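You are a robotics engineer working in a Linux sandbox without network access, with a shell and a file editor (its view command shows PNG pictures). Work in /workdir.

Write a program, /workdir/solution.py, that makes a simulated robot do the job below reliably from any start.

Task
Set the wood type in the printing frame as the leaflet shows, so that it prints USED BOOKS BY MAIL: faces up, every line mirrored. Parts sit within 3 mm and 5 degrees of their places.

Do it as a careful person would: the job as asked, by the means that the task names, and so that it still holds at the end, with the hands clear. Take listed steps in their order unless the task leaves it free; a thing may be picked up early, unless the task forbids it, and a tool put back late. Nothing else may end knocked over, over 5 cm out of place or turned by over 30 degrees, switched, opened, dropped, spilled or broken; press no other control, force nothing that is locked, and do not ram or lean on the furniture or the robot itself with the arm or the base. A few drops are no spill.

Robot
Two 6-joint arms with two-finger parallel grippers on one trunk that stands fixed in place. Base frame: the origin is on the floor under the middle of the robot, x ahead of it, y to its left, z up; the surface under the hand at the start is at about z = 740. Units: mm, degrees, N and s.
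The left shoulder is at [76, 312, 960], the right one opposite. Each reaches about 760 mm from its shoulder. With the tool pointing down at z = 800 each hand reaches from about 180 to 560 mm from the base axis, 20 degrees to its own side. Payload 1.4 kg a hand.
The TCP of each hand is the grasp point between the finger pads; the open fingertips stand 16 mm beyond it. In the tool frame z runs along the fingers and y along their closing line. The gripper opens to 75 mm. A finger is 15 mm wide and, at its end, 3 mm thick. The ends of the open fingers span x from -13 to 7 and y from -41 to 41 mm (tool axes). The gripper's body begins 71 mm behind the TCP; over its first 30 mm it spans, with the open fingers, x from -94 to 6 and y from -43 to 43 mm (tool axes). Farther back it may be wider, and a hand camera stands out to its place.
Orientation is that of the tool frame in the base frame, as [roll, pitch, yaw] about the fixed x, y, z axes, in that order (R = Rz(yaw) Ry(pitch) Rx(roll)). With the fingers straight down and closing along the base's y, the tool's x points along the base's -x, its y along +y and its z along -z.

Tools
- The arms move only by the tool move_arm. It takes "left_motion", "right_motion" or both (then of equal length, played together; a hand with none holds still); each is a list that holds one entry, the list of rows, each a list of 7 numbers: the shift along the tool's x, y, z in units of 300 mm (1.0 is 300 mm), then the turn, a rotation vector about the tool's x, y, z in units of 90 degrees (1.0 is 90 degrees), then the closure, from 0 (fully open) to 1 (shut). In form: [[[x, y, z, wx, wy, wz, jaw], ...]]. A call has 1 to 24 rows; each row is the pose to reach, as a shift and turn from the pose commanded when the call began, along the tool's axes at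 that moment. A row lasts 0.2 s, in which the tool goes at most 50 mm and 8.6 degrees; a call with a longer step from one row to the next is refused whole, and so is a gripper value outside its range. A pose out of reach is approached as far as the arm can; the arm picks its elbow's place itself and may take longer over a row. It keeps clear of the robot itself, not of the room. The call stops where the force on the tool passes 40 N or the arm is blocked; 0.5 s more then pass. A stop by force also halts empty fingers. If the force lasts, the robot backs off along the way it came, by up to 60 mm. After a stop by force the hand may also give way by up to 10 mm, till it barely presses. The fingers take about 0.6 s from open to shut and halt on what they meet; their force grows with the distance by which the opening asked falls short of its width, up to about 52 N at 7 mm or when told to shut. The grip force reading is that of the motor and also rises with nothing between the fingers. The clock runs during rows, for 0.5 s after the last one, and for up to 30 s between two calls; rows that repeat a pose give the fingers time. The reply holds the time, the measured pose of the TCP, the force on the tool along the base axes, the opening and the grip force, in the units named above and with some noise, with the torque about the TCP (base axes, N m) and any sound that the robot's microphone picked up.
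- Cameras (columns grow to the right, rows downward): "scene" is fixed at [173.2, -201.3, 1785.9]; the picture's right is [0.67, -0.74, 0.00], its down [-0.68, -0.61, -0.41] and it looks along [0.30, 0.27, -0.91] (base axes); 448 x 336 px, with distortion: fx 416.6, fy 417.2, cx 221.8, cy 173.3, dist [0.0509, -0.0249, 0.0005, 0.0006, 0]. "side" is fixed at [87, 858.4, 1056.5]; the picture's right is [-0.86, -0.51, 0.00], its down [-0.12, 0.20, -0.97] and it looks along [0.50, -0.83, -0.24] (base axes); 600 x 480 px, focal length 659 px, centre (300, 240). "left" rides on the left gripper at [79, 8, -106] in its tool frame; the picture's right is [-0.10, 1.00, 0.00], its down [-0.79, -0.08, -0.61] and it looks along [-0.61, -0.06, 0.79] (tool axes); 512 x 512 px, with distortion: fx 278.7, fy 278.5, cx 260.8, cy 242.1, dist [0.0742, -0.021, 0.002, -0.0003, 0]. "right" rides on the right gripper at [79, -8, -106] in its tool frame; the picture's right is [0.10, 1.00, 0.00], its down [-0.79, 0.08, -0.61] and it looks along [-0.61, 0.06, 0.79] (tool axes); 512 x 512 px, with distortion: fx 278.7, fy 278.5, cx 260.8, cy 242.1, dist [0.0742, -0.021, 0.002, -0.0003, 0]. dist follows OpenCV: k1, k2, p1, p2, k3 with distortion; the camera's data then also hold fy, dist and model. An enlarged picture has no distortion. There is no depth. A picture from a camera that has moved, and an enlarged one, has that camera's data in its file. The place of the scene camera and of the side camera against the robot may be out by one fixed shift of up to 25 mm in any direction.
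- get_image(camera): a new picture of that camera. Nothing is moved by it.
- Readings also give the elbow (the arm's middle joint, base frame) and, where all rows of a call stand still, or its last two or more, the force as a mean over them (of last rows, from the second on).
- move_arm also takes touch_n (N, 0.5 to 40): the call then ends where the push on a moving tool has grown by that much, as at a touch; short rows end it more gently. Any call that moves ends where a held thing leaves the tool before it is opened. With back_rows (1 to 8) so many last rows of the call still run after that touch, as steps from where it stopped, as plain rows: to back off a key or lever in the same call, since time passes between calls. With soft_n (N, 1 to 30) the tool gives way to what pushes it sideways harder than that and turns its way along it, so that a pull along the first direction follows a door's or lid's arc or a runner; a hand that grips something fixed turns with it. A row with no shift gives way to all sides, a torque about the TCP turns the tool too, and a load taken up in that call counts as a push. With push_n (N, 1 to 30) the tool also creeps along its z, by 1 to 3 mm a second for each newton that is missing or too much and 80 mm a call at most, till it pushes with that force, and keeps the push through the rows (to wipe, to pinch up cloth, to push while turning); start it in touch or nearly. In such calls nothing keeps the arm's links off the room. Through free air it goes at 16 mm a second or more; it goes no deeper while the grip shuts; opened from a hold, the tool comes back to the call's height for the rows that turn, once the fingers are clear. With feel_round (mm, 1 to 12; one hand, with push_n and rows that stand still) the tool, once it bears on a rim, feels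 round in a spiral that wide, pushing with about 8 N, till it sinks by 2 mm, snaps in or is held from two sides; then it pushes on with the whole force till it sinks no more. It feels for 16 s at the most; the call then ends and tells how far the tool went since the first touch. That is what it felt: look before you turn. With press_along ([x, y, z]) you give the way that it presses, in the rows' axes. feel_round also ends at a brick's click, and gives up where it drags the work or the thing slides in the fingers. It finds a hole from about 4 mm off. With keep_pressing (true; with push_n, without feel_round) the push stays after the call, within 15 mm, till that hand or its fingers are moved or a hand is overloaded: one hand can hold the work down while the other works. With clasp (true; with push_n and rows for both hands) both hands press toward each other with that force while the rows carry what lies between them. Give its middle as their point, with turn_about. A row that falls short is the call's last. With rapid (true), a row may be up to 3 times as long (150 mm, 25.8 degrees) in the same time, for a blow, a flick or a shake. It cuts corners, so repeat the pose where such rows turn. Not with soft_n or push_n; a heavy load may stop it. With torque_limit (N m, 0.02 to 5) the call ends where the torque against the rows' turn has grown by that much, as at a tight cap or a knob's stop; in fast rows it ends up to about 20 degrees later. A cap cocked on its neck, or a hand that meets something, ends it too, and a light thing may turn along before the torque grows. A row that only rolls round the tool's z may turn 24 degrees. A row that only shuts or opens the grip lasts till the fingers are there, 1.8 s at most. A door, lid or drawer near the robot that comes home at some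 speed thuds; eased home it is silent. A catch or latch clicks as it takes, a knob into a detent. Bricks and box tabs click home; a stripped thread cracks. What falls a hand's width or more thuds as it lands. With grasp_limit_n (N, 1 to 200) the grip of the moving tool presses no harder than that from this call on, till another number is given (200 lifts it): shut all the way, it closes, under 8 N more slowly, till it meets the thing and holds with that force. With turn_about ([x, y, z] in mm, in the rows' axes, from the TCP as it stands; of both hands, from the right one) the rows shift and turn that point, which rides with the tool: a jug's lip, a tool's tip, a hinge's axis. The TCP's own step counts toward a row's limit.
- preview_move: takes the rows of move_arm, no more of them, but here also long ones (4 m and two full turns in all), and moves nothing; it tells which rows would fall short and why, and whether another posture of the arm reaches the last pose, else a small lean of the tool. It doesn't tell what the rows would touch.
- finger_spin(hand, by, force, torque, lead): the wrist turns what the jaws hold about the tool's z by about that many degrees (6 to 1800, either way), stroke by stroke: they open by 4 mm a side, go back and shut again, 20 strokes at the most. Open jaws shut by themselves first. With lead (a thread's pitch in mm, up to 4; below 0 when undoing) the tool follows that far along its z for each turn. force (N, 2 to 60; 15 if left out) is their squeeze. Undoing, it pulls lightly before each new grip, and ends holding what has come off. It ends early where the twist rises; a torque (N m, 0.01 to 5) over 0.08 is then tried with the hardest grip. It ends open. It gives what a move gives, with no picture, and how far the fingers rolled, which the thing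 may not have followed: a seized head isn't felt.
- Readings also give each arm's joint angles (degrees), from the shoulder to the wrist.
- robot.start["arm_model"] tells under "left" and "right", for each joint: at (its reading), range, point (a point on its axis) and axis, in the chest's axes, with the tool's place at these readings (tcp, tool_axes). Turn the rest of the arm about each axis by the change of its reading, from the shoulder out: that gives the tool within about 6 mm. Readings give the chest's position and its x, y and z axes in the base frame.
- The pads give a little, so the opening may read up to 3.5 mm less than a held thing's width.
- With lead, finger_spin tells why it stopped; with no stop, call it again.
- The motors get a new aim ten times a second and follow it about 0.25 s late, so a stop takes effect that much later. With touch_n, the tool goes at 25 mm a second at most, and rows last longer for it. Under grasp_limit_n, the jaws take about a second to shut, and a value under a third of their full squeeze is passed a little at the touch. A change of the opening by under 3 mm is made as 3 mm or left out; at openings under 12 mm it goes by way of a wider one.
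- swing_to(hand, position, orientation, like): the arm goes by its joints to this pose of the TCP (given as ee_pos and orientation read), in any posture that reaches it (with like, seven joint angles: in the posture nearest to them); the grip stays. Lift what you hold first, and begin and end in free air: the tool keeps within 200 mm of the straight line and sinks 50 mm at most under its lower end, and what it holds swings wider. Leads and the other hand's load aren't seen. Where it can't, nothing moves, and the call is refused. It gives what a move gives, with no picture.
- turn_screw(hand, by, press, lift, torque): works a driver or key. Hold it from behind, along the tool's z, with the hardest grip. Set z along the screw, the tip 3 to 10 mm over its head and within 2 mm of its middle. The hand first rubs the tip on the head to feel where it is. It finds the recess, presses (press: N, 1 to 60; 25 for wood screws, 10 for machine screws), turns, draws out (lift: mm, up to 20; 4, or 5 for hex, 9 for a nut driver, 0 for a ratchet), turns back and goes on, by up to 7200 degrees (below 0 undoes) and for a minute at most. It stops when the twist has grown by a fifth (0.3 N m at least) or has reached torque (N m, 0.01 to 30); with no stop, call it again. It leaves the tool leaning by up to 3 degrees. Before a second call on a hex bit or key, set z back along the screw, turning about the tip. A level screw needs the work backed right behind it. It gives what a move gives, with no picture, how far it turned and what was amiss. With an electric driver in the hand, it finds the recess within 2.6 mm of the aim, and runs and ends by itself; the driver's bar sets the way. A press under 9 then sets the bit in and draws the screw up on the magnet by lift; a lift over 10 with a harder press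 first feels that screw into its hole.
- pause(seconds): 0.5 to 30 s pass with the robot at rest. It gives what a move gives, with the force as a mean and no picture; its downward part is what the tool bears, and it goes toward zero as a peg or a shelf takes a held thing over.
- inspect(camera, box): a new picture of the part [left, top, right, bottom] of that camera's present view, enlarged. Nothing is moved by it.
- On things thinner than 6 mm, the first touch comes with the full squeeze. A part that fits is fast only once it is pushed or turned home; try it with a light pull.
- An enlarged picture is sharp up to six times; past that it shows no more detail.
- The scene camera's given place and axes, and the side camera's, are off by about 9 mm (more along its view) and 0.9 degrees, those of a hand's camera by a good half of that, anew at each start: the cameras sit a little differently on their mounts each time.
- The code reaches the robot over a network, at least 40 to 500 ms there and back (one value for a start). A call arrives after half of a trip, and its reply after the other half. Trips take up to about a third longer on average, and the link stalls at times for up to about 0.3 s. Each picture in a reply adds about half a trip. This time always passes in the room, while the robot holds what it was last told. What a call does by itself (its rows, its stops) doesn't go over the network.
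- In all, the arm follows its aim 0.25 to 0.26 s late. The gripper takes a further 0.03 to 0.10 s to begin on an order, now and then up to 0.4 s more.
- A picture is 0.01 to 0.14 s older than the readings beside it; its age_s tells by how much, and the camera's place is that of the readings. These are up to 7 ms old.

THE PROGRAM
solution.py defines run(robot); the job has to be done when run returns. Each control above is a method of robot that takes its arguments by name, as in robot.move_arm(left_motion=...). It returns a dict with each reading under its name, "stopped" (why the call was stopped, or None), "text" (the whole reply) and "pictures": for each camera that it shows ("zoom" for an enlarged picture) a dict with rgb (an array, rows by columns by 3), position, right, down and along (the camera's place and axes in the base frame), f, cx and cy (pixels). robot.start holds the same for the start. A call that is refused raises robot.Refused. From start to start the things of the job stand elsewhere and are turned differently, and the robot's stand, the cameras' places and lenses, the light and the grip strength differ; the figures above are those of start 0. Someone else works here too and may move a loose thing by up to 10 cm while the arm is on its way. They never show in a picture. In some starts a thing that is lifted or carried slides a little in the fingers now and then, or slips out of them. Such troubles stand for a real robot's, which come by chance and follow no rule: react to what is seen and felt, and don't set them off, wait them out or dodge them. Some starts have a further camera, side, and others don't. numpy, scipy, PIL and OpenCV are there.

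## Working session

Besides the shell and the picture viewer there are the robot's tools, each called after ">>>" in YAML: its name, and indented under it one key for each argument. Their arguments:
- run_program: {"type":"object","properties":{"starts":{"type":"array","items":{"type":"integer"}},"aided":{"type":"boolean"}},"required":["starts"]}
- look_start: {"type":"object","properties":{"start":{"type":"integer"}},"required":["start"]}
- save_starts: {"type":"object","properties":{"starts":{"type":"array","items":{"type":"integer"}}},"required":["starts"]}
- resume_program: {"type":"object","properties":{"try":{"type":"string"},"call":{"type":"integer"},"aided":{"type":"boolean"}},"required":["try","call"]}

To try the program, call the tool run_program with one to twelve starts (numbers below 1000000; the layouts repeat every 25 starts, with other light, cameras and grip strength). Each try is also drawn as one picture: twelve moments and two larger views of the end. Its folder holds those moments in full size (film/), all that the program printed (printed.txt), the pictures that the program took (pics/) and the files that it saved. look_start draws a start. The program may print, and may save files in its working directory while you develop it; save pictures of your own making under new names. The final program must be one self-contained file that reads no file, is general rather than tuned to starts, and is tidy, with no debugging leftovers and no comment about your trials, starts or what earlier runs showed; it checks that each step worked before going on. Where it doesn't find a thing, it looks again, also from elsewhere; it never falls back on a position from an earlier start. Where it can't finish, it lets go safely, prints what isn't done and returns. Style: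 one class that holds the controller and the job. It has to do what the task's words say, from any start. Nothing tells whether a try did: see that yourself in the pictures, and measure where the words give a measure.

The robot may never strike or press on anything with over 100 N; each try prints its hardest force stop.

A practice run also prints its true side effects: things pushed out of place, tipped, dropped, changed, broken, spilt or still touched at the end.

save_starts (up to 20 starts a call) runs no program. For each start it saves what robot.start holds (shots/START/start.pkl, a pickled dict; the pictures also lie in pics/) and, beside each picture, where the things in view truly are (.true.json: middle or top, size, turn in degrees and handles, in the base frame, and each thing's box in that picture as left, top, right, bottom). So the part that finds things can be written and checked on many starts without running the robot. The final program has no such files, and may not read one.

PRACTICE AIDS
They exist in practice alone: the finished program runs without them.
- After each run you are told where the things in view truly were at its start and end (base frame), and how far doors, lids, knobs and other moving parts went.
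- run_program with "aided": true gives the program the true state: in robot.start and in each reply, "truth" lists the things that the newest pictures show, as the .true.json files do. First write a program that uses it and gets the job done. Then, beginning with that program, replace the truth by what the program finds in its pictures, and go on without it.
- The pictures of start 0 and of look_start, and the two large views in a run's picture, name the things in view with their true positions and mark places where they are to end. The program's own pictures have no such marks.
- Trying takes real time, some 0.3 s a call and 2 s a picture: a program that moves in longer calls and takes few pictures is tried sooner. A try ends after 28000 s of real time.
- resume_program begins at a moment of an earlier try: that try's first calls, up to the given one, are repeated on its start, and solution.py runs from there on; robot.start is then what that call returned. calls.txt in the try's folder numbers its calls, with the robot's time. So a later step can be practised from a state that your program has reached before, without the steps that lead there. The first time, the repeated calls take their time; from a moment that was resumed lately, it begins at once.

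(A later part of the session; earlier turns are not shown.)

```bash
cd /workdir && awk -F'[][ ]' '$2>=974 && $2<=1066' runs/027_start10/log.txt | grep -v "seat slot\|look scene\|identify.*None\|spot_frame\|scan\|CK\|look left\|look right" | cut -c1-200 | head -70
```

```text
[974 1679s]     search view [ 418.2 -473.   760. ] [star]
[974 1679s]      -> {shape=star T=<[ 434.2 -472.7  755.3] y125.4 t82.5> score=0.51 gain=473.40}
[975 1685s]    drive right 11 <[ 260. -400.  910.] ty0.0 t0.0> miss [ 0.3  0.2 -2.7] [ 0.3 -0.2 -0.1] lead [-0.7 -0.9  0.8 -0.   0.2 -0. ] F [1.1, -0.2, -0.2] w 23.9
[975 1685s]     -> []
[975 1685s] advance slot(D,-38,59)
[975 1685s]  plan {shape=D T=<[374.9 228.7 757. ] y-0.3 t90.1> score=1.00} slot(D,-38,59)
[975 1685s]   -> {cost=21.54 way={arm=left hold=<[  1.8 -11.5  17.2] y-53.9 t90.0> width=23.00 slack=8 cost=16.51 direct=False} rest=<[371.  282.  758.9] y20.4 t90.0>}
[975 1685s]  pick {shape=D T=<[374.9 228.7 757. ] y-0.3 t90.1> score=1.00} {arm=left hold=<[  1.8 -11.5  17.2] y-53.9 t90.0> width=23.00 slack=8 cost=16.51 direct=False}
[976 1688s]   grip left (39.0,) 39.5 0.0
[977 1692s]   drive left 16 <[386.5 237.3 803. ] ty-90.4 t36.0> miss [-0.4  1.  -0.2] [ 0.3 -0.5  0.4] lead [ 0.8 -1.2 -3.5 -0.3  0.2 -0.2] F [-0.5, 0.8, 0.6] w 39.5
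[977 1692s]   sight left {shape=D T=<[374.9 228.7 757. ] y-0.3 t90.1> score=1.00}
[978 1692s]    -> True
[979 1694s]   drive left 1 <[384.7 240.1 803.6] ty-90.5 t31.1> miss [-0.1 -1.1 -0.9] [-0.3 -0.  -0.3] lead [ 0.8 -0.1 -2.6  0.   0.3  0. ] F [0.3, -0.6, 0.2] w 39.5
[980 1696s]   drive left 1 <[384.7 240.1 803.6] ty-90.5 t31.1> miss [ 0.5 -0.2  0.3] [-0.   0.1 -0.3] lead [ 0.3  0.1 -2.8  0.   0.2  0.3] F [-0.8, 0.0, -0.2] w 39.5
[980 1696s]   sight left {shape=D T=<[373.  232.9 757. ] y4.5 t90.4> score=1.00}
[981 1696s]    -> True
[982 1698s]   drive left 2 <[384.9 239.6 772.4] ty-90.9 t31.2> miss [0.  1.5 0.2] [0.  0.  0.3] lead [ 0.3  0.1 -2.8  0.   0.2  0.3] F [-0.8, -0.2, 0.3] w 39.5
[983 1699s]   drive left 1 <[384.9 239.6 772.4] ty-90.9 t31.2> miss [-0.1  1.5  0.1] [0.  0.  0.3] lead [ 0.4 -1.6 -2.9 -0.   0.1  0.1] F [0.7, 0.4, 0.7] w 39.5
[984 1700s]   drive left 1 <[384.9 239.6 772.4] ty-90.9 t31.2> miss [-0.1 -0.4 -0.4] [0.  0.  0.2] lead [ 0.4 -1.1 -2.5 -0.   0.1 -0.1] F [0.3, 0.4, -0.3] w 39.5
[985 1702s]   grip left (0, 20) 22.4 18.9
[986 1704s]   drive left 1 <[385.  239.2 816.8] ty-90.7 t31.1> miss [-1.1 -0.3 -0.5] [ 0. -0. -0.] lead [ 1.6 -0.8 -2.1 -0.1  0.1 -0.1] F [0.6, 0.3, -0.6] w 22.4
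[986 1704s]   -> True
[986 1704s]  put_down left <[371.  282.  758.9] y20.4 t90.0>
[987 1706s]   drive left 5 <[382.5 285.  807. ] ty-90.0 t15.8> miss [1.6 0.3 0.4] [ 0.1 -0.  -0.4] lead [-0.  -1.1 -2.5 -0.1  0.1  0.2] F [-0.2, 1.0, 0.9] w 22.4
[988 1706s]   hold [ 11.3  -7.  -10.8   0.6   0.2   1.1] score 0.94 3
[989 1708s]   drive left 1 <[382.5 285.  784.6] ty-90.0 t15.8> miss [-0.6  0.   0.1] [ 0.1 -0.1  0.1] lead [-0.  -1.1 -2.5 -0.1  0.1  0.2] F [-0.7, -0.1, 0.2] w 22.4
[990 1709s]   drive left 1 <[382.5 285.  781.1] ty-90.0 t15.8> miss [-0.4 -0.2  0.3] [0.1 0.  0. ] lead [-0.  -1.1 -2.5 -0.1  0.1  0.2] F [0.0, -0.2, -0.2] w 22.4
[991 1710s]   drive left 1 <[382.5 285.  778.1] ty-90.0 t15.8> miss [-0.2 -0.2  0.4] [0.1 0.  0. ] lead [-0.  -1.1 -2.5 -0.1  0.1  0.2] F [-0.2, -0.1, 2.8] w 22.4
[991 1710s]   release left 8
[992 1711s]    grip left (39.0,) 38.8 0.1
[993 1713s]    drive left 1 <[382.3 284.8 803. ] ty-90.0 t15.7> miss [-0.7  0.5 -0.9] [-0.   0.1  0.1] lead [ 0.7 -1.6 -1.5 -0.1  0.   0.2] F [-0.4, -0.3, -1.3] w 38.8
[993 1713s]   survey
[994 1717s]    drive left 15 <[260. 400. 910.] ty0.0 t0.0> miss [ 2.5 -0.8 -0.5] [ 0.1 -0.3 -0.3] lead [-1.9 -0.7 -1.2 -0.2  0.3  0.5] F [2.1, -0.2, 0.0] w 38.8
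[997 1717s]     identify [ 230.5 -150.8  740. ] {shape=blank T=<[ 231.7 -154.7  742.2] y119.8 t0.1> score=1.00} [(' ', 36, 120, 1.0), (' ', 36, -60, 1.0), (' ', 36, 93, 0.3), (' ', 36, -87, 0.3)]
[998 1717s]     identify [477.6 270.8 740. ] {shape=B T=<[477.3 270.4 746.6] y-87.0 t0.4> score=0.98} [('B', 36, -87, 0.98), ('D', 36, -87, 0.76), ('I', 36, -87, 0.89), ('I', 36, 93, 0.89)]
[998 1717s]     identify [477.6 343.5 740. ] {shape=large B T=<[476.8 342.1 748.1] y-86.4 t0.4> score=0.99} [('B', 48, -86, 0.99), ('B', 48, 94, 0.75), ('O', 48, 94, 0.62), ('O', 48, -86, 0.63)]
[999 1717s]     identify [476.5 200.2 740. ] {shape=S T=<[475.9 200.1 746.2] y-89.3 t0.3> score=0.99} [('S', 36, -89, 0.99), ('S', 36, 91, 0.81)]
[999 1717s]     identify [558.2 199.5 740. ] {shape=large O T=<[556.9 198.2 749.2] y-94.3 t0.2> score=0.99} [('O', 48, -94, 0.99), ('O', 48, 86, 0.99)]
[999 1717s]     identify [558.2 271.5 740. ] {shape=U T=<[557.7 271.1 745.5] y-90.9 t0.5> score=1.00} [('U', 36, -91, 1.0), ('D', 36, -91, 0.78), ('D', 36, 89, 0.76), ('U', 36, 89, 0.83)]
[1000 1717s]     identify [ 479.9 -237.   740. ] {shape=Y T=<[ 479.2 -237.2  745.5] y-91.5 t0.9> score=0.98} [('Y', 36, -91, 0.98)]
[1000 1717s]     identify [ 559.4 -235.5  740. ] {shape=large O T=<[ 559.  -236.6  747.2] y85.8 t0.8> score=0.96} [('O', 48, 86, 0.96), ('O', 48, -94, 0.95)]
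[1001 1717s]     identify [ 479.5 -380.2  740. ] {shape=large K T=<[ 480.4 -381.6  743.3] y-85.9 t0.9> score=0.97} [('K', 48, -86, 0.97)]
[1001 1717s]     identify [ 560.5 -380.2  740. ] {shape=A T=<[ 559.7 -380.6  745.7] y-92.6 t0.6> score=0.95} [('A', 36, -93, 0.95)]
[1002 1717s]     identify [557.9 343.1 740. ] {shape=E T=<[557.3 343.3 745.9] y-87.3 t0.5> score=1.00} [('E', 36, -87, 1.0), ('L', 36, -87, 0.94)]
[1002 1717s]     identify [638.1 343.9 740. ] {shape=large S T=<[636.7 342.8 749.4] y-88.8 t0.2> score=0.99} [('S', 48, -89, 0.99), ('S', 48, 91, 0.77)]
[1003 1717s]     identify [ 640.4 -307.1  740. ] {shape=L T=<[ 640.5 -309.2  743.1] y-94.8 t1.0> score=1.00} [('L', 36, -95, 1.0)]
[1003 1717s]     identify [ 639.6 -379.9  740. ] {shape=I T=<[ 640.9 -381.4  742.4] y-91.8 t0.8> score=1.00} [('I', 36, -92, 1.0), ('I', 36, 88, 1.0)]
[1004 1717s]     identify [638.5 200.2 740. ] {shape=M T=<[638.  199.2 746.1] y-92.9 t0.5> score=0.98} [('M', 36, -93, 0.98)]
[1006 1717s]     identify [385.  278.2 740. ] {shape=D T=<[374.6 277.3 757.3] y0.1 t90.2> score=1.00} [('D', 36, 0, 1.0), ('D', 36, -180, 1.0), ('*', 36, 3, 0.74), ('*', 36, -177, 0.74)]
[1008 1717s]     -> [[ 590.5 -290.2  760. ]]
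[1008 1717s]    search_frame
[1009 1717s]     rummage [[ 234.2 -158.1  768.4]]
[1009 1717s]    rummage [[ 590.5 -290.2  760. ]]
[1010 1733s]     drive right 19 <[ 574.4 -330.9  848.2] ty-99.0 t12.0> miss [-2.2 -0.   2.3] [-0.2  0.4  0.2] lead [ 1.4 -0.8 -1.6  0.2 -0.2 -0.3] F [-1.1, -0.8, 0.5] w 23.9
[1011 1733s]     search view [ 590.5 -290.2  760. ] [star]
[1011 1733s]      -> {shape=star T=<[ 582.1 -301.9  755.7] y-151.8 t94.9> score=0.46 gain=395.20}
[1011 1733s]    rummage [[ 590.5 -290.2  760. ]]
[1012 1740s]    drive right 19 <[ 260. -400.  910.] ty0.0 t0.0> miss [ 2.9  0.3 -2. ] [ 0.3 -0.2 -0.1] lead [-1.5 -1.2  0.5 -0.1  0.  -0.1] F [0.7, 0.7, 0.6] w 23.9
[1012 1740s]     -> []
[1012 1740s] advance slot(D,-38,59)
[1012 1740s]  plan {shape=D T=<[374.6 277.3 757.3] y0.1 t90.2> score=1.00} slot(D,-38,59)
[1012 1740s]   -> {cost=20.41 way={arm=left hold=<[-4.1 11.5 15.9] y118.3 t90.0> width=23.00 slack=8 cost=16.52 direct=False} rest=<[324.  235.  758.2] y-72.8 t90.0>}
[1012 1740s]  pick {shape=D T=<[374.6 277.3 757.3] y0.1 t90.2> score=1.00} {arm=left hold=<[-4.1 11.5 15.9] y118.3 t90.0> width=23.00 slack=8 cost=16.52 direct=False}
[1013 1743s]   grip left (39.0,) 38.8 0.1
[1014 1748s]   drive left 16 <[386.2 281.2 804.2] ty89.8 t28.0> miss [-1.9  0.5  1.8] [0.  0.  0.1] lead [ 0.1 -1.2 -3.  -0.2  0.3  0.4] F [-0.1, 0.2, -0.1] w 38.8
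[1014 1748s]   sight left {shape=D T=<[374.6 277.3 757.3] y0.1 t90.2> score=1.00}
[1015 1748s]    -> True
[1016 1750s]   drive left 1 <[381.9 279.3 808.4] ty89.5 t27.7> miss [-0.2 -0.6 -0.6] [-0.3  0.2  0.3] lead [ 0.3 -0.7 -2.3  0.   0.2  0.1] F [0.7, 0.4, -0.6] w 38.8
[1016 1750s]   sight left {shape=D T=<[370.3 275.7 761.5] y0.1 t90.2> score=1.00}
[1017 1750s]    -> True
```

```bash
cd /workdir && wc -l src/*.py dev/harness.py && cat src/a_geom.py
```

```text
  180 src/a_geom.py
  483 src/b_vision.py
  459 src/c_job.py
  583 src/d_blocks.py
  146 dev/harness.py
 1851 total
"""Sets wood type in a printing frame so that it prints USED BOOKS BY MAIL.

Lengths are in mm. A pose is a 4 x 4 matrix. The frame's x runs along its rows and its y toward
the HEAD rail; a block's x runs across its letter, its y toward the letter's top, its z to the face.
"""
from collections import Counter
from itertools import islice, product
from types import SimpleNamespace as NS

import cv2
import numpy as np
from numpy.linalg import inv, norm
from scipy.optimize import least_squares
from scipy.spatial.transform import Rotation

# The forme as the leaflet shows it from above: each row's y, its blocks' depth, letters and widths.
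LINES = [(58.6, 36, "*DESU*", (32, 27, 21, 24, 28, 32)),
         (0.0, 48, "SKOOB", (29, 33, 35, 35, 32)),
         (-58.6, 36, "LIAM YB", (22, 13, 29, 34, 15, 26, 25))]
SYMMETRIC = "*OI "
BODY_H, TYPE_H = 20.0, 23.0
FLOOR, RIM, WALL, HALF_ROW, PLAY = 7.0, 19.0, 14.0, 83.0, 0.6
TABLE = 740.0

# Mirrored outlines, in per cent of the half size of the letter.
GLYPHS = {
    "*": "0,-93 -28,-44 -89,-46 -56,0 -89,46 -28,44 0,93 28,44 89,46 56,0 89,-46 28,-44",
    "A": "-100,-100 -63,100 63,100 100,-100 29,-100 23,-68 -23,-68 -29,-100/-17,-35 17,-35 0,70",
    "B": "-68,-91 -89,-76 -100,-49 -100,-25 -92,-6 -78,5 -55,11 -83,21 -95,34 -95,64 -85,82 -64,94 "
         "-34,100 100,100 100,-100 -21,-100 -46,-97/20,-66 20,-7 -10,-8 -20,-17 -20,-52 -12,-62/"
         "20,24 20,69 -4,69 -15,63 -15,33 -5,25",
    "D": "-78,-87 -95,-66 -100,-39 -100,61 -89,80 -68,93 -36,100 100,100 100,-100 -25,-100 -51,-97/"
         "18,-65 18,66 -12,63 -20,51 -20,-54 -12,-62",
    "E": "-100,-100 -100,-61 -1,-61 -1,-15 -90,-15 -90,23 -1,23 -1,61 -94,61 -94,100 100,100 100,-100",
    "I": "-100,-100 -100,100 100,100 100,-100",
    "K": "-100,-100 -48,8 -90,100 -13,100 23,22 23,100 100,100 100,-100 23,-100 23,-8 -20,-100",
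    "L": "-100,-100 -100,-65 0,-65 0,100 100,100 100,-100",
    "M": "-100,-100 -100,100 -22,100 0,-24 22,100 100,100 100,-100 53,-100 53,38 23,-100 -23,-100 "
         "-53,38 -53,-100",
    "O": "-42,-97 -74,-87 -90,-73 -100,-50 -100,50 -90,75 -74,87 -42,97 0,100 42,97 74,87 90,75 "
         "100,50 100,-50 90,-73 74,-87 42,-97 0,-100/0,-64 14,-60 19,-50 19,50 14,60 0,64 -14,60 "
         "-19,50 -19,-50 -14,-60",
    "S": "-31,-100 -67,-91 -86,-78 -100,-55 -100,-28 -91,-15 -77,-3 11,41 21,53 11,63 -6,64 -16,56 "
         "-16,42 -96,42 -96,56 -84,78 -62,92 -23,100 23,100 62,92 85,80 97,61 97,39 75,15 -9,-27 "
         "-19,-38 -19,-58 -3,-64 14,-61 19,-53 19,-25 99,-25 98,-58 85,-79 62,-92 22,-100",
    "U": "-75,-87 -93,-70 -100,-52 -100,100 -21,100 -21,-50 -14,-61 0,-64 14,-61 21,-50 21,100 "
         "100,100 100,-52 93,-70 75,-87 39,-97 0,-100 -39,-97",
    "Y": "-37,-100 -37,-33 -100,100 -23,100 0,35 23,100 100,100 37,-33 37,-100",
}

# Materials and their colours as log(red / green), log(blue / green).
GROUND, STEEL, BROWN, RED, WOOD, INK = range(6)
CHROMA = np.array([[-.3, -.15], [-.02, .05], [.26, -.2], [.95, -.12], [.23, -.5], [0, 0]])
PALE = np.array([.02, -.07])


# ---------------------------------------------------------------- geometry

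def pose(R=np.eye(3), p=(0, 0, 0)):
    T = np.eye(4)
    T[:3, :3], T[:3, 3] = R, p
    return T


def shift(*p):
    return pose(p=p)


def rotation(vector):
    return cv2.Rodrigues(np.asarray(vector, float))[0]


def about(axis, degrees):
    return rotation(np.radians(degrees) * np.eye(3)["xyz".index(axis)])


def turn_of(T):
    return Rotation.from_matrix(T[:3, :3]).as_rotvec(degrees=True)


def yaw_of(T):
    return np.degrees(np.arctan2(T[1, 0] - T[0, 1], T[0, 0] + T[1, 1]))


def tilt_of(T):
    return np.degrees(np.arccos(np.clip(T[2, 2], -1, 1)))


def apply(T, points):
    return np.asarray(points, float) @ T[:3, :3].T + T[:3, 3]


def nudge(T, d):
    """T shifted (mm) and turned (degrees) in its own axes."""
    return T @ pose(rotation(np.radians(d[3:])), d[:3])


def offset(A, B):
    """The nudge that takes A to B."""
    D = inv(A) @ B
    return np.r_[D[:3, 3], turn_of(D)]


def downward(yaw, tilt=0):
    """A hand's orientation: fingers down, then leaning away from the camera's side by tilt."""
    return about("z", yaw) @ np.diag([-1., 1., -1.]) @ about("y", -tilt)


def pinch_pose(R, point, height):
    """The hand's pose in orientation R with its pads over point and its fingertips down at height."""
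    lowest = min((R @ [corner, 0, 16])[2] for corner in (-7, 6))
    return pose(R, np.r_[point - (R @ [-2, 0, 12])[:2], height - lowest])


def angle_about(axis, a, b):
    return np.arctan2(axis @ np.cross(a, b), a @ b - (a @ axis) * (b @ axis))


# ---------------------------------------------------------------- arm kinematics

JOINTS = [0, 1, 3, 4, 5, 6]
JOINT_MARGIN = np.array([10, 5, 35, 3, 10, 5])      # a nearly straight elbow may snap through
ELBOW_LEAST = np.radians(33)
BEAM_FRONT, BEAM_TOP = 182.0, 895.0
HAND = np.array([*product((10, -94), (-48, 48), (-71, -150)), *product((98,), (-20, 20), (-90, -125)),
                 (0, -61, -90), (0, 61, -90)])


def make_chain(model, chest):
    axes = np.array(model["axis"])[JOINTS] @ chest[:3, :3].T
    axes /= norm(axes, axis=1, keepdims=True)
    points = apply(chest, np.array(model["point"])[JOINTS])
    tip = chest @ pose(Rotation.from_matrix(np.transpose(model["tool_axes"])).as_matrix(), model["tcp"])
    return NS(at=np.radians(model["at"])[JOINTS], limits=np.radians(model["range"])[JOINTS], axes=axes,
              points=points, tip=tip, wrist=points[4] + axes[4] * (axes[4] @ (points[5] - points[4])))


def forward(chain, q):
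    """The tool's pose, and the lever (m) of the hand's weight about each joint."""
    T, axes, points = np.eye(4), [], []
    for axis, point, angle in zip(chain.axes, chain.points, q - chain.at):
        axes.append(T[:3, :3] @ axis)
        points.append(apply(T, point))
        R = rotation(axis * angle)
        T = T @ pose(R, point - R @ point)
    T = T @ chain.tip
    axes, reach = np.array(axes), apply(T, [-40, 0, -110]) - np.array(points)
    return T, (axes[:, 1] * reach[:, 0] - axes[:, 0] * reach[:, 1]) / 1000


def inverse(chain, T):
    """Joint angles for a pose of the tool, elbow up; the arm is stretched out if that is too far."""
    (swivel, pitch, _, _, lean, roll), (base, shoulder, elbow, knuckle, _, _) = chain.axes, chain.points
    M = T @ inv(chain.tip)
    wrist = apply(M, chain.wrist) - base
    d1 = angle_about(swivel, chain.wrist - base, wrist)
    back = rotation(-swivel * d1)
    R = back @ M[:3, :3]
    now = angle_about(lean, pitch, roll)
    d5 = np.sign(now) * np.arccos(np.clip(pitch @ R @ roll, -1, 1)) - now
    d234 = angle_about(pitch, rotation(lean * d5) @ roll, R @ roll)
    d6 = angle_about(roll, lean, rotation(-lean * d5) @ rotation(-pitch * d234) @ R @ lean)
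    span = back @ wrist + base + rotation(pitch * d234) @ (knuckle - chain.wrist) - shoulder
    upper, fore = elbow - shoulder, knuckle - elbow
    now = angle_about(pitch, upper, fore)
    cosine = (span @ span - upper @ upper - fore @ fore) / (2 * norm(upper) * norm(fore))
    d3 = np.sign(now) * np.arccos(np.clip(cosine, -1, 1)) - now
    d2 = angle_about(pitch, upper + rotation(pitch * d3) @ fore, span)
    return (chain.at + [d1, d2, d3, d234 - d2 - d3, d5, d6] + np.pi) % (2 * np.pi) - np.pi


def joint_error(chain, flaws, q):
    """True minus read joint angles: a fixed offset plus the sag under the hand's weight."""
    return np.radians(flaws[:6] + np.r_[0, flaws[6:9], 0, 0] * forward(chain, q)[1])


def true_pose(chain, flaws, q, T):
    """Where something on the hand truly is that the readings put at T; the last flaws shift the whole arm."""
    return shift(*flaws[9:]) @ forward(chain, q + joint_error(chain, flaws, q))[0] @ inv(forward(chain, q)[0]) @ T
```

```bash
cd /workdir && sed -n 1,420p src/b_vision.py
```

```text
# ---------------------------------------------------------------- models of the things

def line_points(a, b, step, margin):
    length = norm(b - a)
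    count = int(round((length - 2 * margin) / step))
    if count < 1:
        count, margin = 1, 0
    along = margin + (np.arange(count) + .5) / count * (length - 2 * margin)
    return np.hstack([a + np.outer(along / length, b - a), np.tile((b - a) / length, (count, 1))])


def make_shape(boxes, step, bevel, glyph=(), ink=INK):
    """Boxes (low corner, high corner, material) and a raised letter, with points along their edges."""
    low, high = (np.array([box[k] for box in boxes], float) for k in (0, 1))
    points = []
    for (lo, hi), axis, corner in product(zip(low, high), range(3), range(4)):
        a = np.where([(corner >> ((k - axis - 1) % 3)) & 1 for k in range(3)], hi - bevel, lo + bevel)
        b = a.copy()
        a[axis], b[axis] = lo[axis], hi[axis]
        points.append(line_points(a, b, min(step, (hi[axis] - lo[axis]) / 5), 1.2))
    face = None
    if glyph:
        face = np.zeros((501, 501), np.uint8)
        cv2.fillPoly(face, [np.round((g * 10 + 250) * 16).astype(np.int32) for g in glyph], ink, shift=4)
        for outline, z in product(glyph, (BODY_H, TYPE_H)):
            points += [line_points(np.r_[a, z], np.r_[b, z], step, .3)
                       for a, b in zip(outline, np.roll(outline, -1, 0))]
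    points = np.vstack(points)
    return NS(low=low, high=high, stuff=np.array([box[2] for box in boxes]), glyph=glyph, face=face, foot=0,
              corners=np.array(list(product(*zip(low.min(0), high.max(0))))),
              points=points[:, :3], tangents=points[:, 3:])


def frame_shape():
    x, y, inner = HALF_ROW + WALL, 91, 77
    boxes = [((-x, -y, 4), (x, y, FLOOR), STEEL),
             ((-x, -y, FLOOR), (-HALF_ROW, y, RIM), STEEL), ((HALF_ROW, -y, FLOOR), (x, y, RIM), STEEL)]
    for near, far, stuff in ((-y, -inner, STEEL), (-40.3, -24.3, BROWN), (24.3, 40.3, BROWN), (inner, y, RED)):
        boxes.append(((-HALF_ROW, near, FLOOR), (HALF_ROW, far, RIM), stuff))
    return make_shape(boxes, 4, .15)


def forme_shape(frame, slots):
    """The frame and the blocks that are set in it as one shape."""
    forme = NS(**vars(frame))
    forme.face, forme.foot = np.zeros((2001, 2001), np.uint8), FLOOR
    for slot in slots:
        if slot.seat is not None:
            place = slot.seat[:3, 3]
            for name, moved in (("low", place), ("high", place), ("points", place), ("tangents", 0), ("stuff", 0)):
                setattr(forme, name, np.concatenate([getattr(forme, name), getattr(slot.shape, name) + moved]))
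            if slot.shape.glyph:
                column, row = np.round(place[:2] * 10 + 750).astype(int)
                forme.face[row:row + 501, column:column + 501] |= slot.shape.face
    return forme


def block_shape(letter, width, depth):
    size = np.array([width - 4, depth - 5]) / 200
    glyph = [np.array([point.split(",") for point in outline.split()], float) * size
             for outline in GLYPHS.get(letter, "").split("/") if outline]
    box = ((-width / 2, -depth / 2, 0), (width / 2, depth / 2, BODY_H), WOOD)
    shape = make_shape([box], 2, .2, glyph, RED if letter == "*" else INK)
    shape.letter, shape.width, shape.depth = letter, width, depth
    shape.name = {"*": "star", " ": "blank"}.get(letter, ("large " if depth > 40 else "") + letter)
    return shape


def middle(block):
    return apply(block.T, [0, 0, BODY_H / 2])


def without(items, item):
    """The list without the first occurrence of that very item."""
    k = next((k for k, other in enumerate(items) if other is item), len(items))
    return items[:k] + items[k + 1:]


def distinct(items):
    return list({id(item): item for item in items}.values())


def finger_points(opening, sign, grow=0.0):
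    """The corners of one finger in the tool's axes."""
    section = [(6, 0, 16), (-7, 0, 16), (6, 4, 16), (-7, 4, 16), (6, 0, -60), (6, 28, -60), (-80, 0, -60), (-80, 28, -60)]
    return np.array([(x + grow * np.sign(x), sign * (opening / 2 + y + (grow if y else -grow)), z + grow)
                     for x, y, z in section])


def cast(bodies, eye, directions):
    """Distance, material and face of the first surface that each ray meets."""
    count = len(directions)
    best, stuff, face = np.full(count, np.inf), np.full(count, GROUND), np.zeros(count, int)
    for k, body in enumerate(bodies):
        shape, R = body.shape, body.T[:3, :3]
        start, way = (eye - body.T[:3, 3]) @ R, directions @ R
        way = np.where(np.abs(way) < 1e-9, 1e-9, way)
        a, b = (shape.low - start) / way[:, None], (shape.high - start) / way[:, None]
        near = np.minimum(a, b)
        t = near.max(2)
        t[(t > np.maximum(a, b).min(2)) | (t < 0)] = np.inf
        rows, box = np.arange(count), t.argmin(1)
        hit = t[rows, box] < best
        best[hit], stuff[hit] = t[rows, box][hit], shape.stuff[box][hit]
        face[hit] = (near[rows, box].argmax(1) + 3 * box + 30 * k + 1)[hit]
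        if shape.face is not None:
            half = len(shape.face) // 2
            t = (shape.foot + np.linspace(TYPE_H, BODY_H, 9) - start[2]) / way[:, 2:]
            cell = np.clip(np.round((start[:2] + t[..., None] * way[:, None, :2]) * 10 + half), 0, 2 * half).astype(int)
            ink = shape.face[cell[..., 1], cell[..., 0]]
            t = np.where((ink > 0) & (t > 0), t, np.inf).min(1)
            hit = t <= np.minimum(best + 1e-6, 1e9)
            best[hit], stuff[hit], face[hit] = t[hit], ink.max(1)[hit], -1
    return best, stuff, face


# ---------------------------------------------------------------- pictures

def camera_pose(picture):
    axes = np.transpose([picture["right"], picture["down"], picture["along"]])
    return pose(Rotation.from_matrix(axes).as_matrix(), picture["position"])


def make_view(picture, T, gain):
    rgb = (np.asarray(picture["rgb"]) * gain).astype(np.float32)
    return NS(rgb=rgb, T=T, f=float(picture["f"]), c=np.array([picture["cx"], picture["cy"]]) - .5,
              free=np.ones(rgb.shape[:2], np.float32))


def project(view, points):
    C = apply(inv(view.T), points)
    return C[..., :2] / np.maximum(C[..., 2:], 1e-3) * view.f + view.c


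def rays(view, uv):
    way = np.concatenate([(uv - view.c) / view.f, np.ones(uv.shape[:-1] + (1,))], -1) @ view.T[:3, :3].T
    return way / norm(way, axis=-1, keepdims=True)


def sample(image, uv):
    uv = uv.astype(np.float32)
    return cv2.remap(image, uv[..., 0], uv[..., 1], cv2.INTER_LINEAR, borderMode=cv2.BORDER_CONSTANT)


def blank_out(view, points):
    hull = cv2.convexHull(np.clip(project(view, points), -1e4, 1e4).astype(np.int32))
    cv2.fillConvexPoly(view.free, hull, 0)


def blank_block(view, block):
    corners = block.shape.corners
    blank_out(view, apply(block.T, corners + np.sign(corners - [0, 0, 1]) * [2, 2, 3]))


def chroma(rgb):
    return np.log((rgb[..., ::2] + 4) / (rgb[..., 1:2] + 4))


def white_balance(rgb):
    """Gains that give the picture's bright parts the colour of the pale table."""
    pixels = np.asarray(rgb, np.float32).reshape(-1, 3)
    pixels = pixels[pixels.max(1) < 250]
    cast_off = np.median(chroma(pixels[pixels[:, 1] >= np.percentile(pixels[:, 1], 70)]), 0) - PALE
    return np.exp(-np.insert(np.clip(cast_off, -.25, .25), 1, 0))


def woodness(rgb):
    """1 on bare wood, 0 on ink, steel, trays and table."""
    red, blue = np.moveaxis(chroma(rgb), -1, 0)
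    return np.clip(np.minimum.reduce([(-blue - .12) / .25, (red + .15) / .17, (.75 - red) / .2]), 0, 1)


def grid(centre, half, res):
    x, y = np.meshgrid(*[np.arange(-int(half / res), int(half / res) + 1) * res] * 2)
    return np.stack([x, y, 0 * x], -1) + centre


def rectify(view, centre, half, res):
    """The picture as a level map about centre, and where that map is valid."""
    uv = project(view, grid(centre, half, res))
    pixels = view.f * res / norm(centre - view.T[:3, 3])
    image = cv2.GaussianBlur(view.rgb, (0, 0), pixels / 2.5) if pixels > 1.3 else view.rgb
    return sample(image, uv), sample(view.free, uv) > .99


# ---------------------------------------------------------------- fitting a model's edges

def visible_edges(view, body, others, held):
    """The model's edge points that show cleanly, with the materials on their two sides."""
    points, eye = body.shape.points, view.T[:3, 3]
    uv = project(view, apply(body.T, points))
    distance = norm(apply(body.T, points) - eye, axis=1)
    tangent = project(view, apply(body.T, points + .1 * body.shape.tangents)) - uv
    size = norm(tangent, axis=1)
    normal = tangent[:, ::-1] * [1, -1] / np.maximum(size, 1e-9)[:, None]
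    keep = (uv > 4).all(1) & (uv < np.array(view.free.shape[::-1]) - 5).all(1) & (size > .025 * view.f / distance)
    if not held:
        keep &= sample(view.free, uv[None])[0] > .99
    i = np.flatnonzero(keep)
    near = .45 * view.f / distance[i]
    far = np.maximum(2.2, near * 1.5)
    probes = uv[i] + np.stack([-far, -near, 0 * near, near, far])[..., None] * normal[i]
    depth, stuff, face = (a.reshape(5, -1) for a in cast([body, *others], eye, rays(view, probes).reshape(-1, 3)))
    clean = (depth[2] > distance[i] - 1.3) & (stuff[0] == stuff[1]) & (stuff[3] == stuff[4]) & (face[1] != face[3])
    clean &= (stuff[1] != stuff[3]) | ((face[0] == face[1]) & (face[3] == face[4]))
    before, after = stuff[1][clean], stuff[3][clean]
    return NS(points=points[i[clean]], normal=normal[i[clean]],
              change=CHROMA[after] - CHROMA[before], wood_side=1 * (after == WOOD) - (before == WOOD))


def find_edges(view, uv, edges, reach):
    """For each point, the way along its normal to the picture's best matching edge, and a weight."""
    step = max(.5, reach / 12)
    count = int(np.ceil(reach / step)) + 4
    ticks = np.arange(-count, count + 1) * step
    normal = edges.normal[:, None]
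    line = uv[:, None] + ticks[:, None] * normal
    profile = np.mean([sample(view.rgb, line + k * step * normal[..., ::-1] * [1, -1]) for k in (-3, -1.5, 0, 1.5, 3)], 0)
    profile = cv2.blur(profile, (3, 1))
    slope = norm(profile[:, 5:-3] - profile[:, 3:-5], axis=2) / 2
    power = (edges.change ** 2).sum(1)
    plain = (power < .12) & (edges.wood_side == 0)
    seen = chroma(profile[:, 8:]) - chroma(profile[:, :-8])
    match = (seen * edges.change[:, None]).sum(2) / np.maximum(power, 1e-3)[:, None] * 1.6
    wood, light, side = woodness(profile), np.log(profile[..., 1] + 4), edges.wood_side[:, None]
    brighter = (light[:, 8:] - light[:, :-8]) * side / .6
    match = np.maximum.reduce([np.clip(match, 0, 1) ** 2, np.clip((wood[:, 8:] - wood[:, :-8]) * side * 1.3, 0, 1) ** 2,
                               np.clip(brighter, 0, 1) ** 2 * np.where(side > 0, wood[:, 8:], wood[:, :-8])])
    match[plain] = 1
    ticks = ticks[4:-4]
    score = np.sqrt(slope / (profile[:, 4:-4].mean(2) + 25)) * match * np.exp(-.5 * (ticks / reach) ** 2)
    score[:, 1:-1] *= (slope[:, 1:-1] >= slope[:, 2:]) & (slope[:, 1:-1] >= slope[:, :-2])
    rows, peak = np.arange(len(uv)), score[:, 1:-1].argmax(1) + 1
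    before, top, after = (slope[rows, peak + k] for k in (-1, 0, 1))
    way = ticks[peak] + step * np.clip(.5 * (before - after) / np.minimum(before - 2 * top + after, -1e-6), -1, 1)
    weight = np.clip(score[rows, peak] / .25, 0, 1) ** 2 * np.where(plain, .25 if reach < 4 else .02, 1)
    return way, weight, plain


def fit(view, shape, T, sigma, reach, others=(), held=False):
    """Move a model from T till its edges lie on the picture's.

    sigma tells how far T may be off (mm, degrees), reach how far (mm) edges are sought. The score is the
    share of the coloured edges that were found where the model has them.
    """
    body = NS(shape=shape, T=T.copy(), score=0., info=None)
    prior = np.diag(1 / np.square(sigma, dtype=float))
    scale = view.f / norm(T[:3, 3] - view.T[:3, 3])
    reach = max(2., reach * scale)
    for window in [*np.geomspace(reach, 2, 2 + int(2 * np.log2(reach / 2))), 2]:
        edges = visible_edges(view, body, others, held)
        if len(edges.points) < 10:
            return body
        normal = edges.normal
        uv = project(view, apply(body.T, edges.points))
        way, weight, plain = find_edges(view, uv, edges, window)
        goal = (uv * normal).sum(1) + way
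        for spread in window / np.arange(1, 5):
            C = apply(inv(view.T) @ body.T, edges.points)
            miss = goal - (project(view, apply(body.T, edges.points)) * normal).sum(1)
            pull = np.c_[normal, -(normal * C[:, :2]).sum(1) / C[:, 2]] * (view.f / C[:, 2:])
            pull = pull @ view.T[:3, :3].T @ body.T[:3, :3]
            J = np.c_[pull, np.radians(np.cross(edges.points, pull))]
            w = weight / (1 + (miss / spread) ** 2) ** 2 / (2 * spread) ** 2
            body.info = J.T @ (J * w[:, None]) + prior
            body.T = nudge(body.T, np.linalg.solve(body.info, J.T @ (w * miss) - prior @ offset(T, body.T)))
    found = (np.abs(miss) < max(1, .35 * scale)) * np.minimum(1, 2 * weight)
    body.score = found[~plain].sum() / max(8, (~plain).sum())
    return body


def best_fit(view, shape, guesses, sigma, others=(), held=False):
    """Fit from one (pose, reach) guess after another till one fits well. Later ones have to be clearly better."""
    best = None
    for T, reach in guesses:
        found = fit(view, shape, T, sigma, reach, others, held)
        if best is None or found.score > best.score + .05:
            best = found
        if best.score > .85:
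            break
    return best


def face_match(view, block, others):
    """How well the wood and the ink on a block's face show where they should, from 0 to 1."""
    low, high = block.shape.low[0] + .8, block.shape.high[0] - .8
    x, y = np.meshgrid(np.linspace(low[0], high[0], 24), np.linspace(low[1], high[1], 24))
    points = apply(block.T, np.c_[x.ravel(), y.ravel(), np.full(x.size, BODY_H)])
    uv = project(view, points)
    depth, stuff, _ = cast([block, *others], view.T[:3, 3], rays(view, uv))
    shown = (sample(view.free, uv[None])[0] > .99) & (depth > norm(points - view.T[:3, 3], axis=1) - 6)
    wood = woodness(sample(view.rgb, uv[None])[0])
    shares = [share[shown & part] for share, part in ((wood, stuff == WOOD), (1 - wood, stuff != WOOD))]
    return min([share.mean() for share in shares if len(share) > 40], default=0)


# ---------------------------------------------------------------- finding things

TIPPED = [about("x", 90), about("x", -90), about("y", 90), about("y", -90), about("x", 180)]
ANY_WAY = [about("z", yaw) @ about("x", tilt) @ about("z", spin) for tilt in range(0, 181, 18) for yaw in range(0, 360, 12)
           for spin in np.linspace(0, 360, max(1, 4 * round(5 * np.sin(np.radians(tilt)))), endpoint=False)]


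def match_frame(view, centre, half, yaws):
    """The likeliest poses of the frame about centre, by its red rail and brown reglets."""
    res = 2.5
    image, valid = rectify(view, centre + [0, 0, RIM - 2], half + 140, res)
    redness = np.where(valid, np.clip(chroma(image)[..., 0], -.15, .7) * (1 - woodness(image)), 0).astype(np.float32)
    found = []
    for yaw in yaws:
        u, v, _ = np.moveaxis(grid(0, 141, res) @ about("z", yaw), -1, 0)
        inside = (np.abs(u) < HALF_ROW + WALL) & (np.abs(v) < 97)
        template = (np.abs(u) < HALF_ROW) * (.7 * (np.abs(v - 84) < 7) + .33 * (np.abs(np.abs(v) - 32.3) < 8))
        template = (template - template[inside].mean()) * inside
        scores = cv2.matchTemplate(redness, template.astype(np.float32), cv2.TM_CCORR)
        for row, column in np.argwhere(scores >= cv2.dilate(scores, np.ones((17, 17)))):
            place = centre + np.r_[(np.array([column, row]) - len(scores) // 2) * res, 0]
            found.append((scores[row, column], pose(about("z", yaw), place)))
    unlike = []
    for _, T in sorted(found, key=lambda item: -item[0])[:60]:
        if all(norm(offset(T, other) * [.5, 1, 1, 2, 2, 2]) > 25 for other in unlike):
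            unlike.append(T)
    return unlike


def silhouettes(view, level, res, size, blocks):
    """Each block's outline and its bare wood, on level maps that reach size cells about level."""
    eye, side = view.T[:3, 3], 2 * size + 1

    def on_map(T, points):
        way = apply(T, points) - eye
        spot = (eye + way * ((level[2] - eye[2]) / way[:, 2:]) - level)[:, :2] / res + size
        return np.round((spot * 2 + .5) * 16).astype(np.int32)

    outlines, woods = [], []
    for block in blocks:
        canvas = np.zeros((2 * side, 2 * side), np.uint8)
        cv2.fillConvexPoly(canvas, cv2.convexHull(on_map(block.T, block.shape.corners)), 255, shift=4)
        outlines.append(cv2.resize(canvas, (side, side), interpolation=cv2.INTER_AREA))
        if block.shape.glyph and block.T[:3, 2] @ (eye - block.T[:3, 3]) > BODY_H * 2:
            for z in (BODY_H + 1, TYPE_H):
                letter = [on_map(block.T, np.c_[g, np.full(len(g), z)]) for g in block.shape.glyph]
                cv2.fillPoly(canvas, letter, 0, shift=4)
        woods.append(cv2.resize(canvas, (side, side), interpolation=cv2.INTER_AREA))
    return outlines, woods


def as_rows(images):
    return np.array(images, np.float32).reshape(len(images), -1)


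def windows(image, size):
    """Each square of an image that reaches size cells about its middle, as a row."""
    side = 2 * size + 1
    return np.lib.stride_tricks.sliding_window_view(image.astype(np.float32), (side, side)).reshape(-1, side * side)


def ranked(blocks, scores, res):
    """The blocks, each shifted to its best window, the best first."""
    side = round(scores.shape[1] ** .5)
    for k in np.argsort(-scores.max(1)):
        row, column = np.array(divmod(scores[k].argmax(), side)) - side // 2
        yield NS(shape=blocks[k].shape, score=scores[k].max(), T=shift(column * res, row * res, 0) @ blocks[k].T)


def match_blocks(view, centre, half, options):
    """Rank (shape, orientation) options for a block that rests near centre by the pattern of its wood."""
    res, size, level = 1.25, 34, centre + [0, 0, BODY_H]
    image, valid = rectify(view, level, half + (size + .5) * res, res)
    patches = windows(np.where(valid, woodness(image), .15), size)
    blocks = [NS(shape=shape, T=pose(R, centre - R @ [0, 0, BODY_H / 2])) for shape, R in options]
    for block in blocks:
        block.T[2, 3] += centre[2] - apply(block.T, block.shape.corners)[:, 2].min()
    outlines, woods = silhouettes(view, level, res, size, blocks)
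    masks = as_rows([cv2.dilate(outline, np.ones((7, 7))) > 127 for outline in outlines])
    templates = as_rows([cv2.blur(wood, (3, 3)) for wood in woods])
    areas = masks.sum(1, keepdims=True)
    templates = (templates - (templates * masks).sum(1, keepdims=True) / areas) * masks
    spread = masks @ (patches ** 2).T - (masks @ patches.T) ** 2 / areas
    scores = templates @ patches.T / norm(templates, axis=1, keepdims=True) / np.sqrt(np.maximum(spread, .02 * areas))
    return list(ranked(blocks, scores, res))


def recognise(view, centre, half, options, others):
    """The block that best explains the picture near centre, or None."""
    tried = []
    guesses = match_blocks(view, centre, half, options)
    for guess in guesses:
        if len(tried) == 4 or guess.score < max(.4, guesses[0].score - .12):
            break
        if any(b.shape is guess.shape and norm(offset(b.T, guess.T)[3:]) < 25 for b in tried):
            continue
        block = fit(view, guess.shape, guess.T, [8, 8, 5, 2, 2, 10], 3, others)
        block.rank = block.score + guess.score
        tried.append(block)
    best = max(tried, key=lambda b: b.rank, default=None)
    return best if best and best.score > .6 else None


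def wood_maps(view, centre, half, res, bodies):
    """Level maps about centre: wood (1) or none (-1) in the picture, and where the bodies would show wood."""
    image, valid = rectify(view, centre, half, res)
    way = grid(centre, half, res).reshape(-1, 3) - view.T[:3, 3]
    stuff = cast(bodies, view.T[:3, 3], way / norm(way, axis=1, keepdims=True))[1]
    return (2 * woodness(image) - 1) * valid, (stuff == WOOD).reshape(valid.shape).astype(np.float32)


def recognise_leaning(view, centre, half, shapes, others):
    """The block, lying any way up with its middle near centre, that best explains what the others do not. Or None."""
    res, size = 2, 21
    reach = half + (size + .5) * res
    seen, expected = wood_maps(view, centre, reach, res, others)
    blocks = [NS(shape=shape, T=pose(R, centre - R @ [0, 0, BODY_H / 2])) for shape in shapes for R in ANY_WAY]
    outlines, woods = map(as_rows, silhouettes(view, centre, res, size, blocks))
    scores = (woods @ windows(seen, size).T - outlines @ windows(seen * expected, size).T) / 255
    seen, expected = wood_maps(view, centre, reach, 1, others)
    tried, found = [], []
    for guess in islice(ranked(blocks, scores, res), 400):
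        if len(tried) < 16 and all(b.shape is not guess.shape or norm(offset(b.T, guess.T)[3:]) > 21 for b in tried):
```

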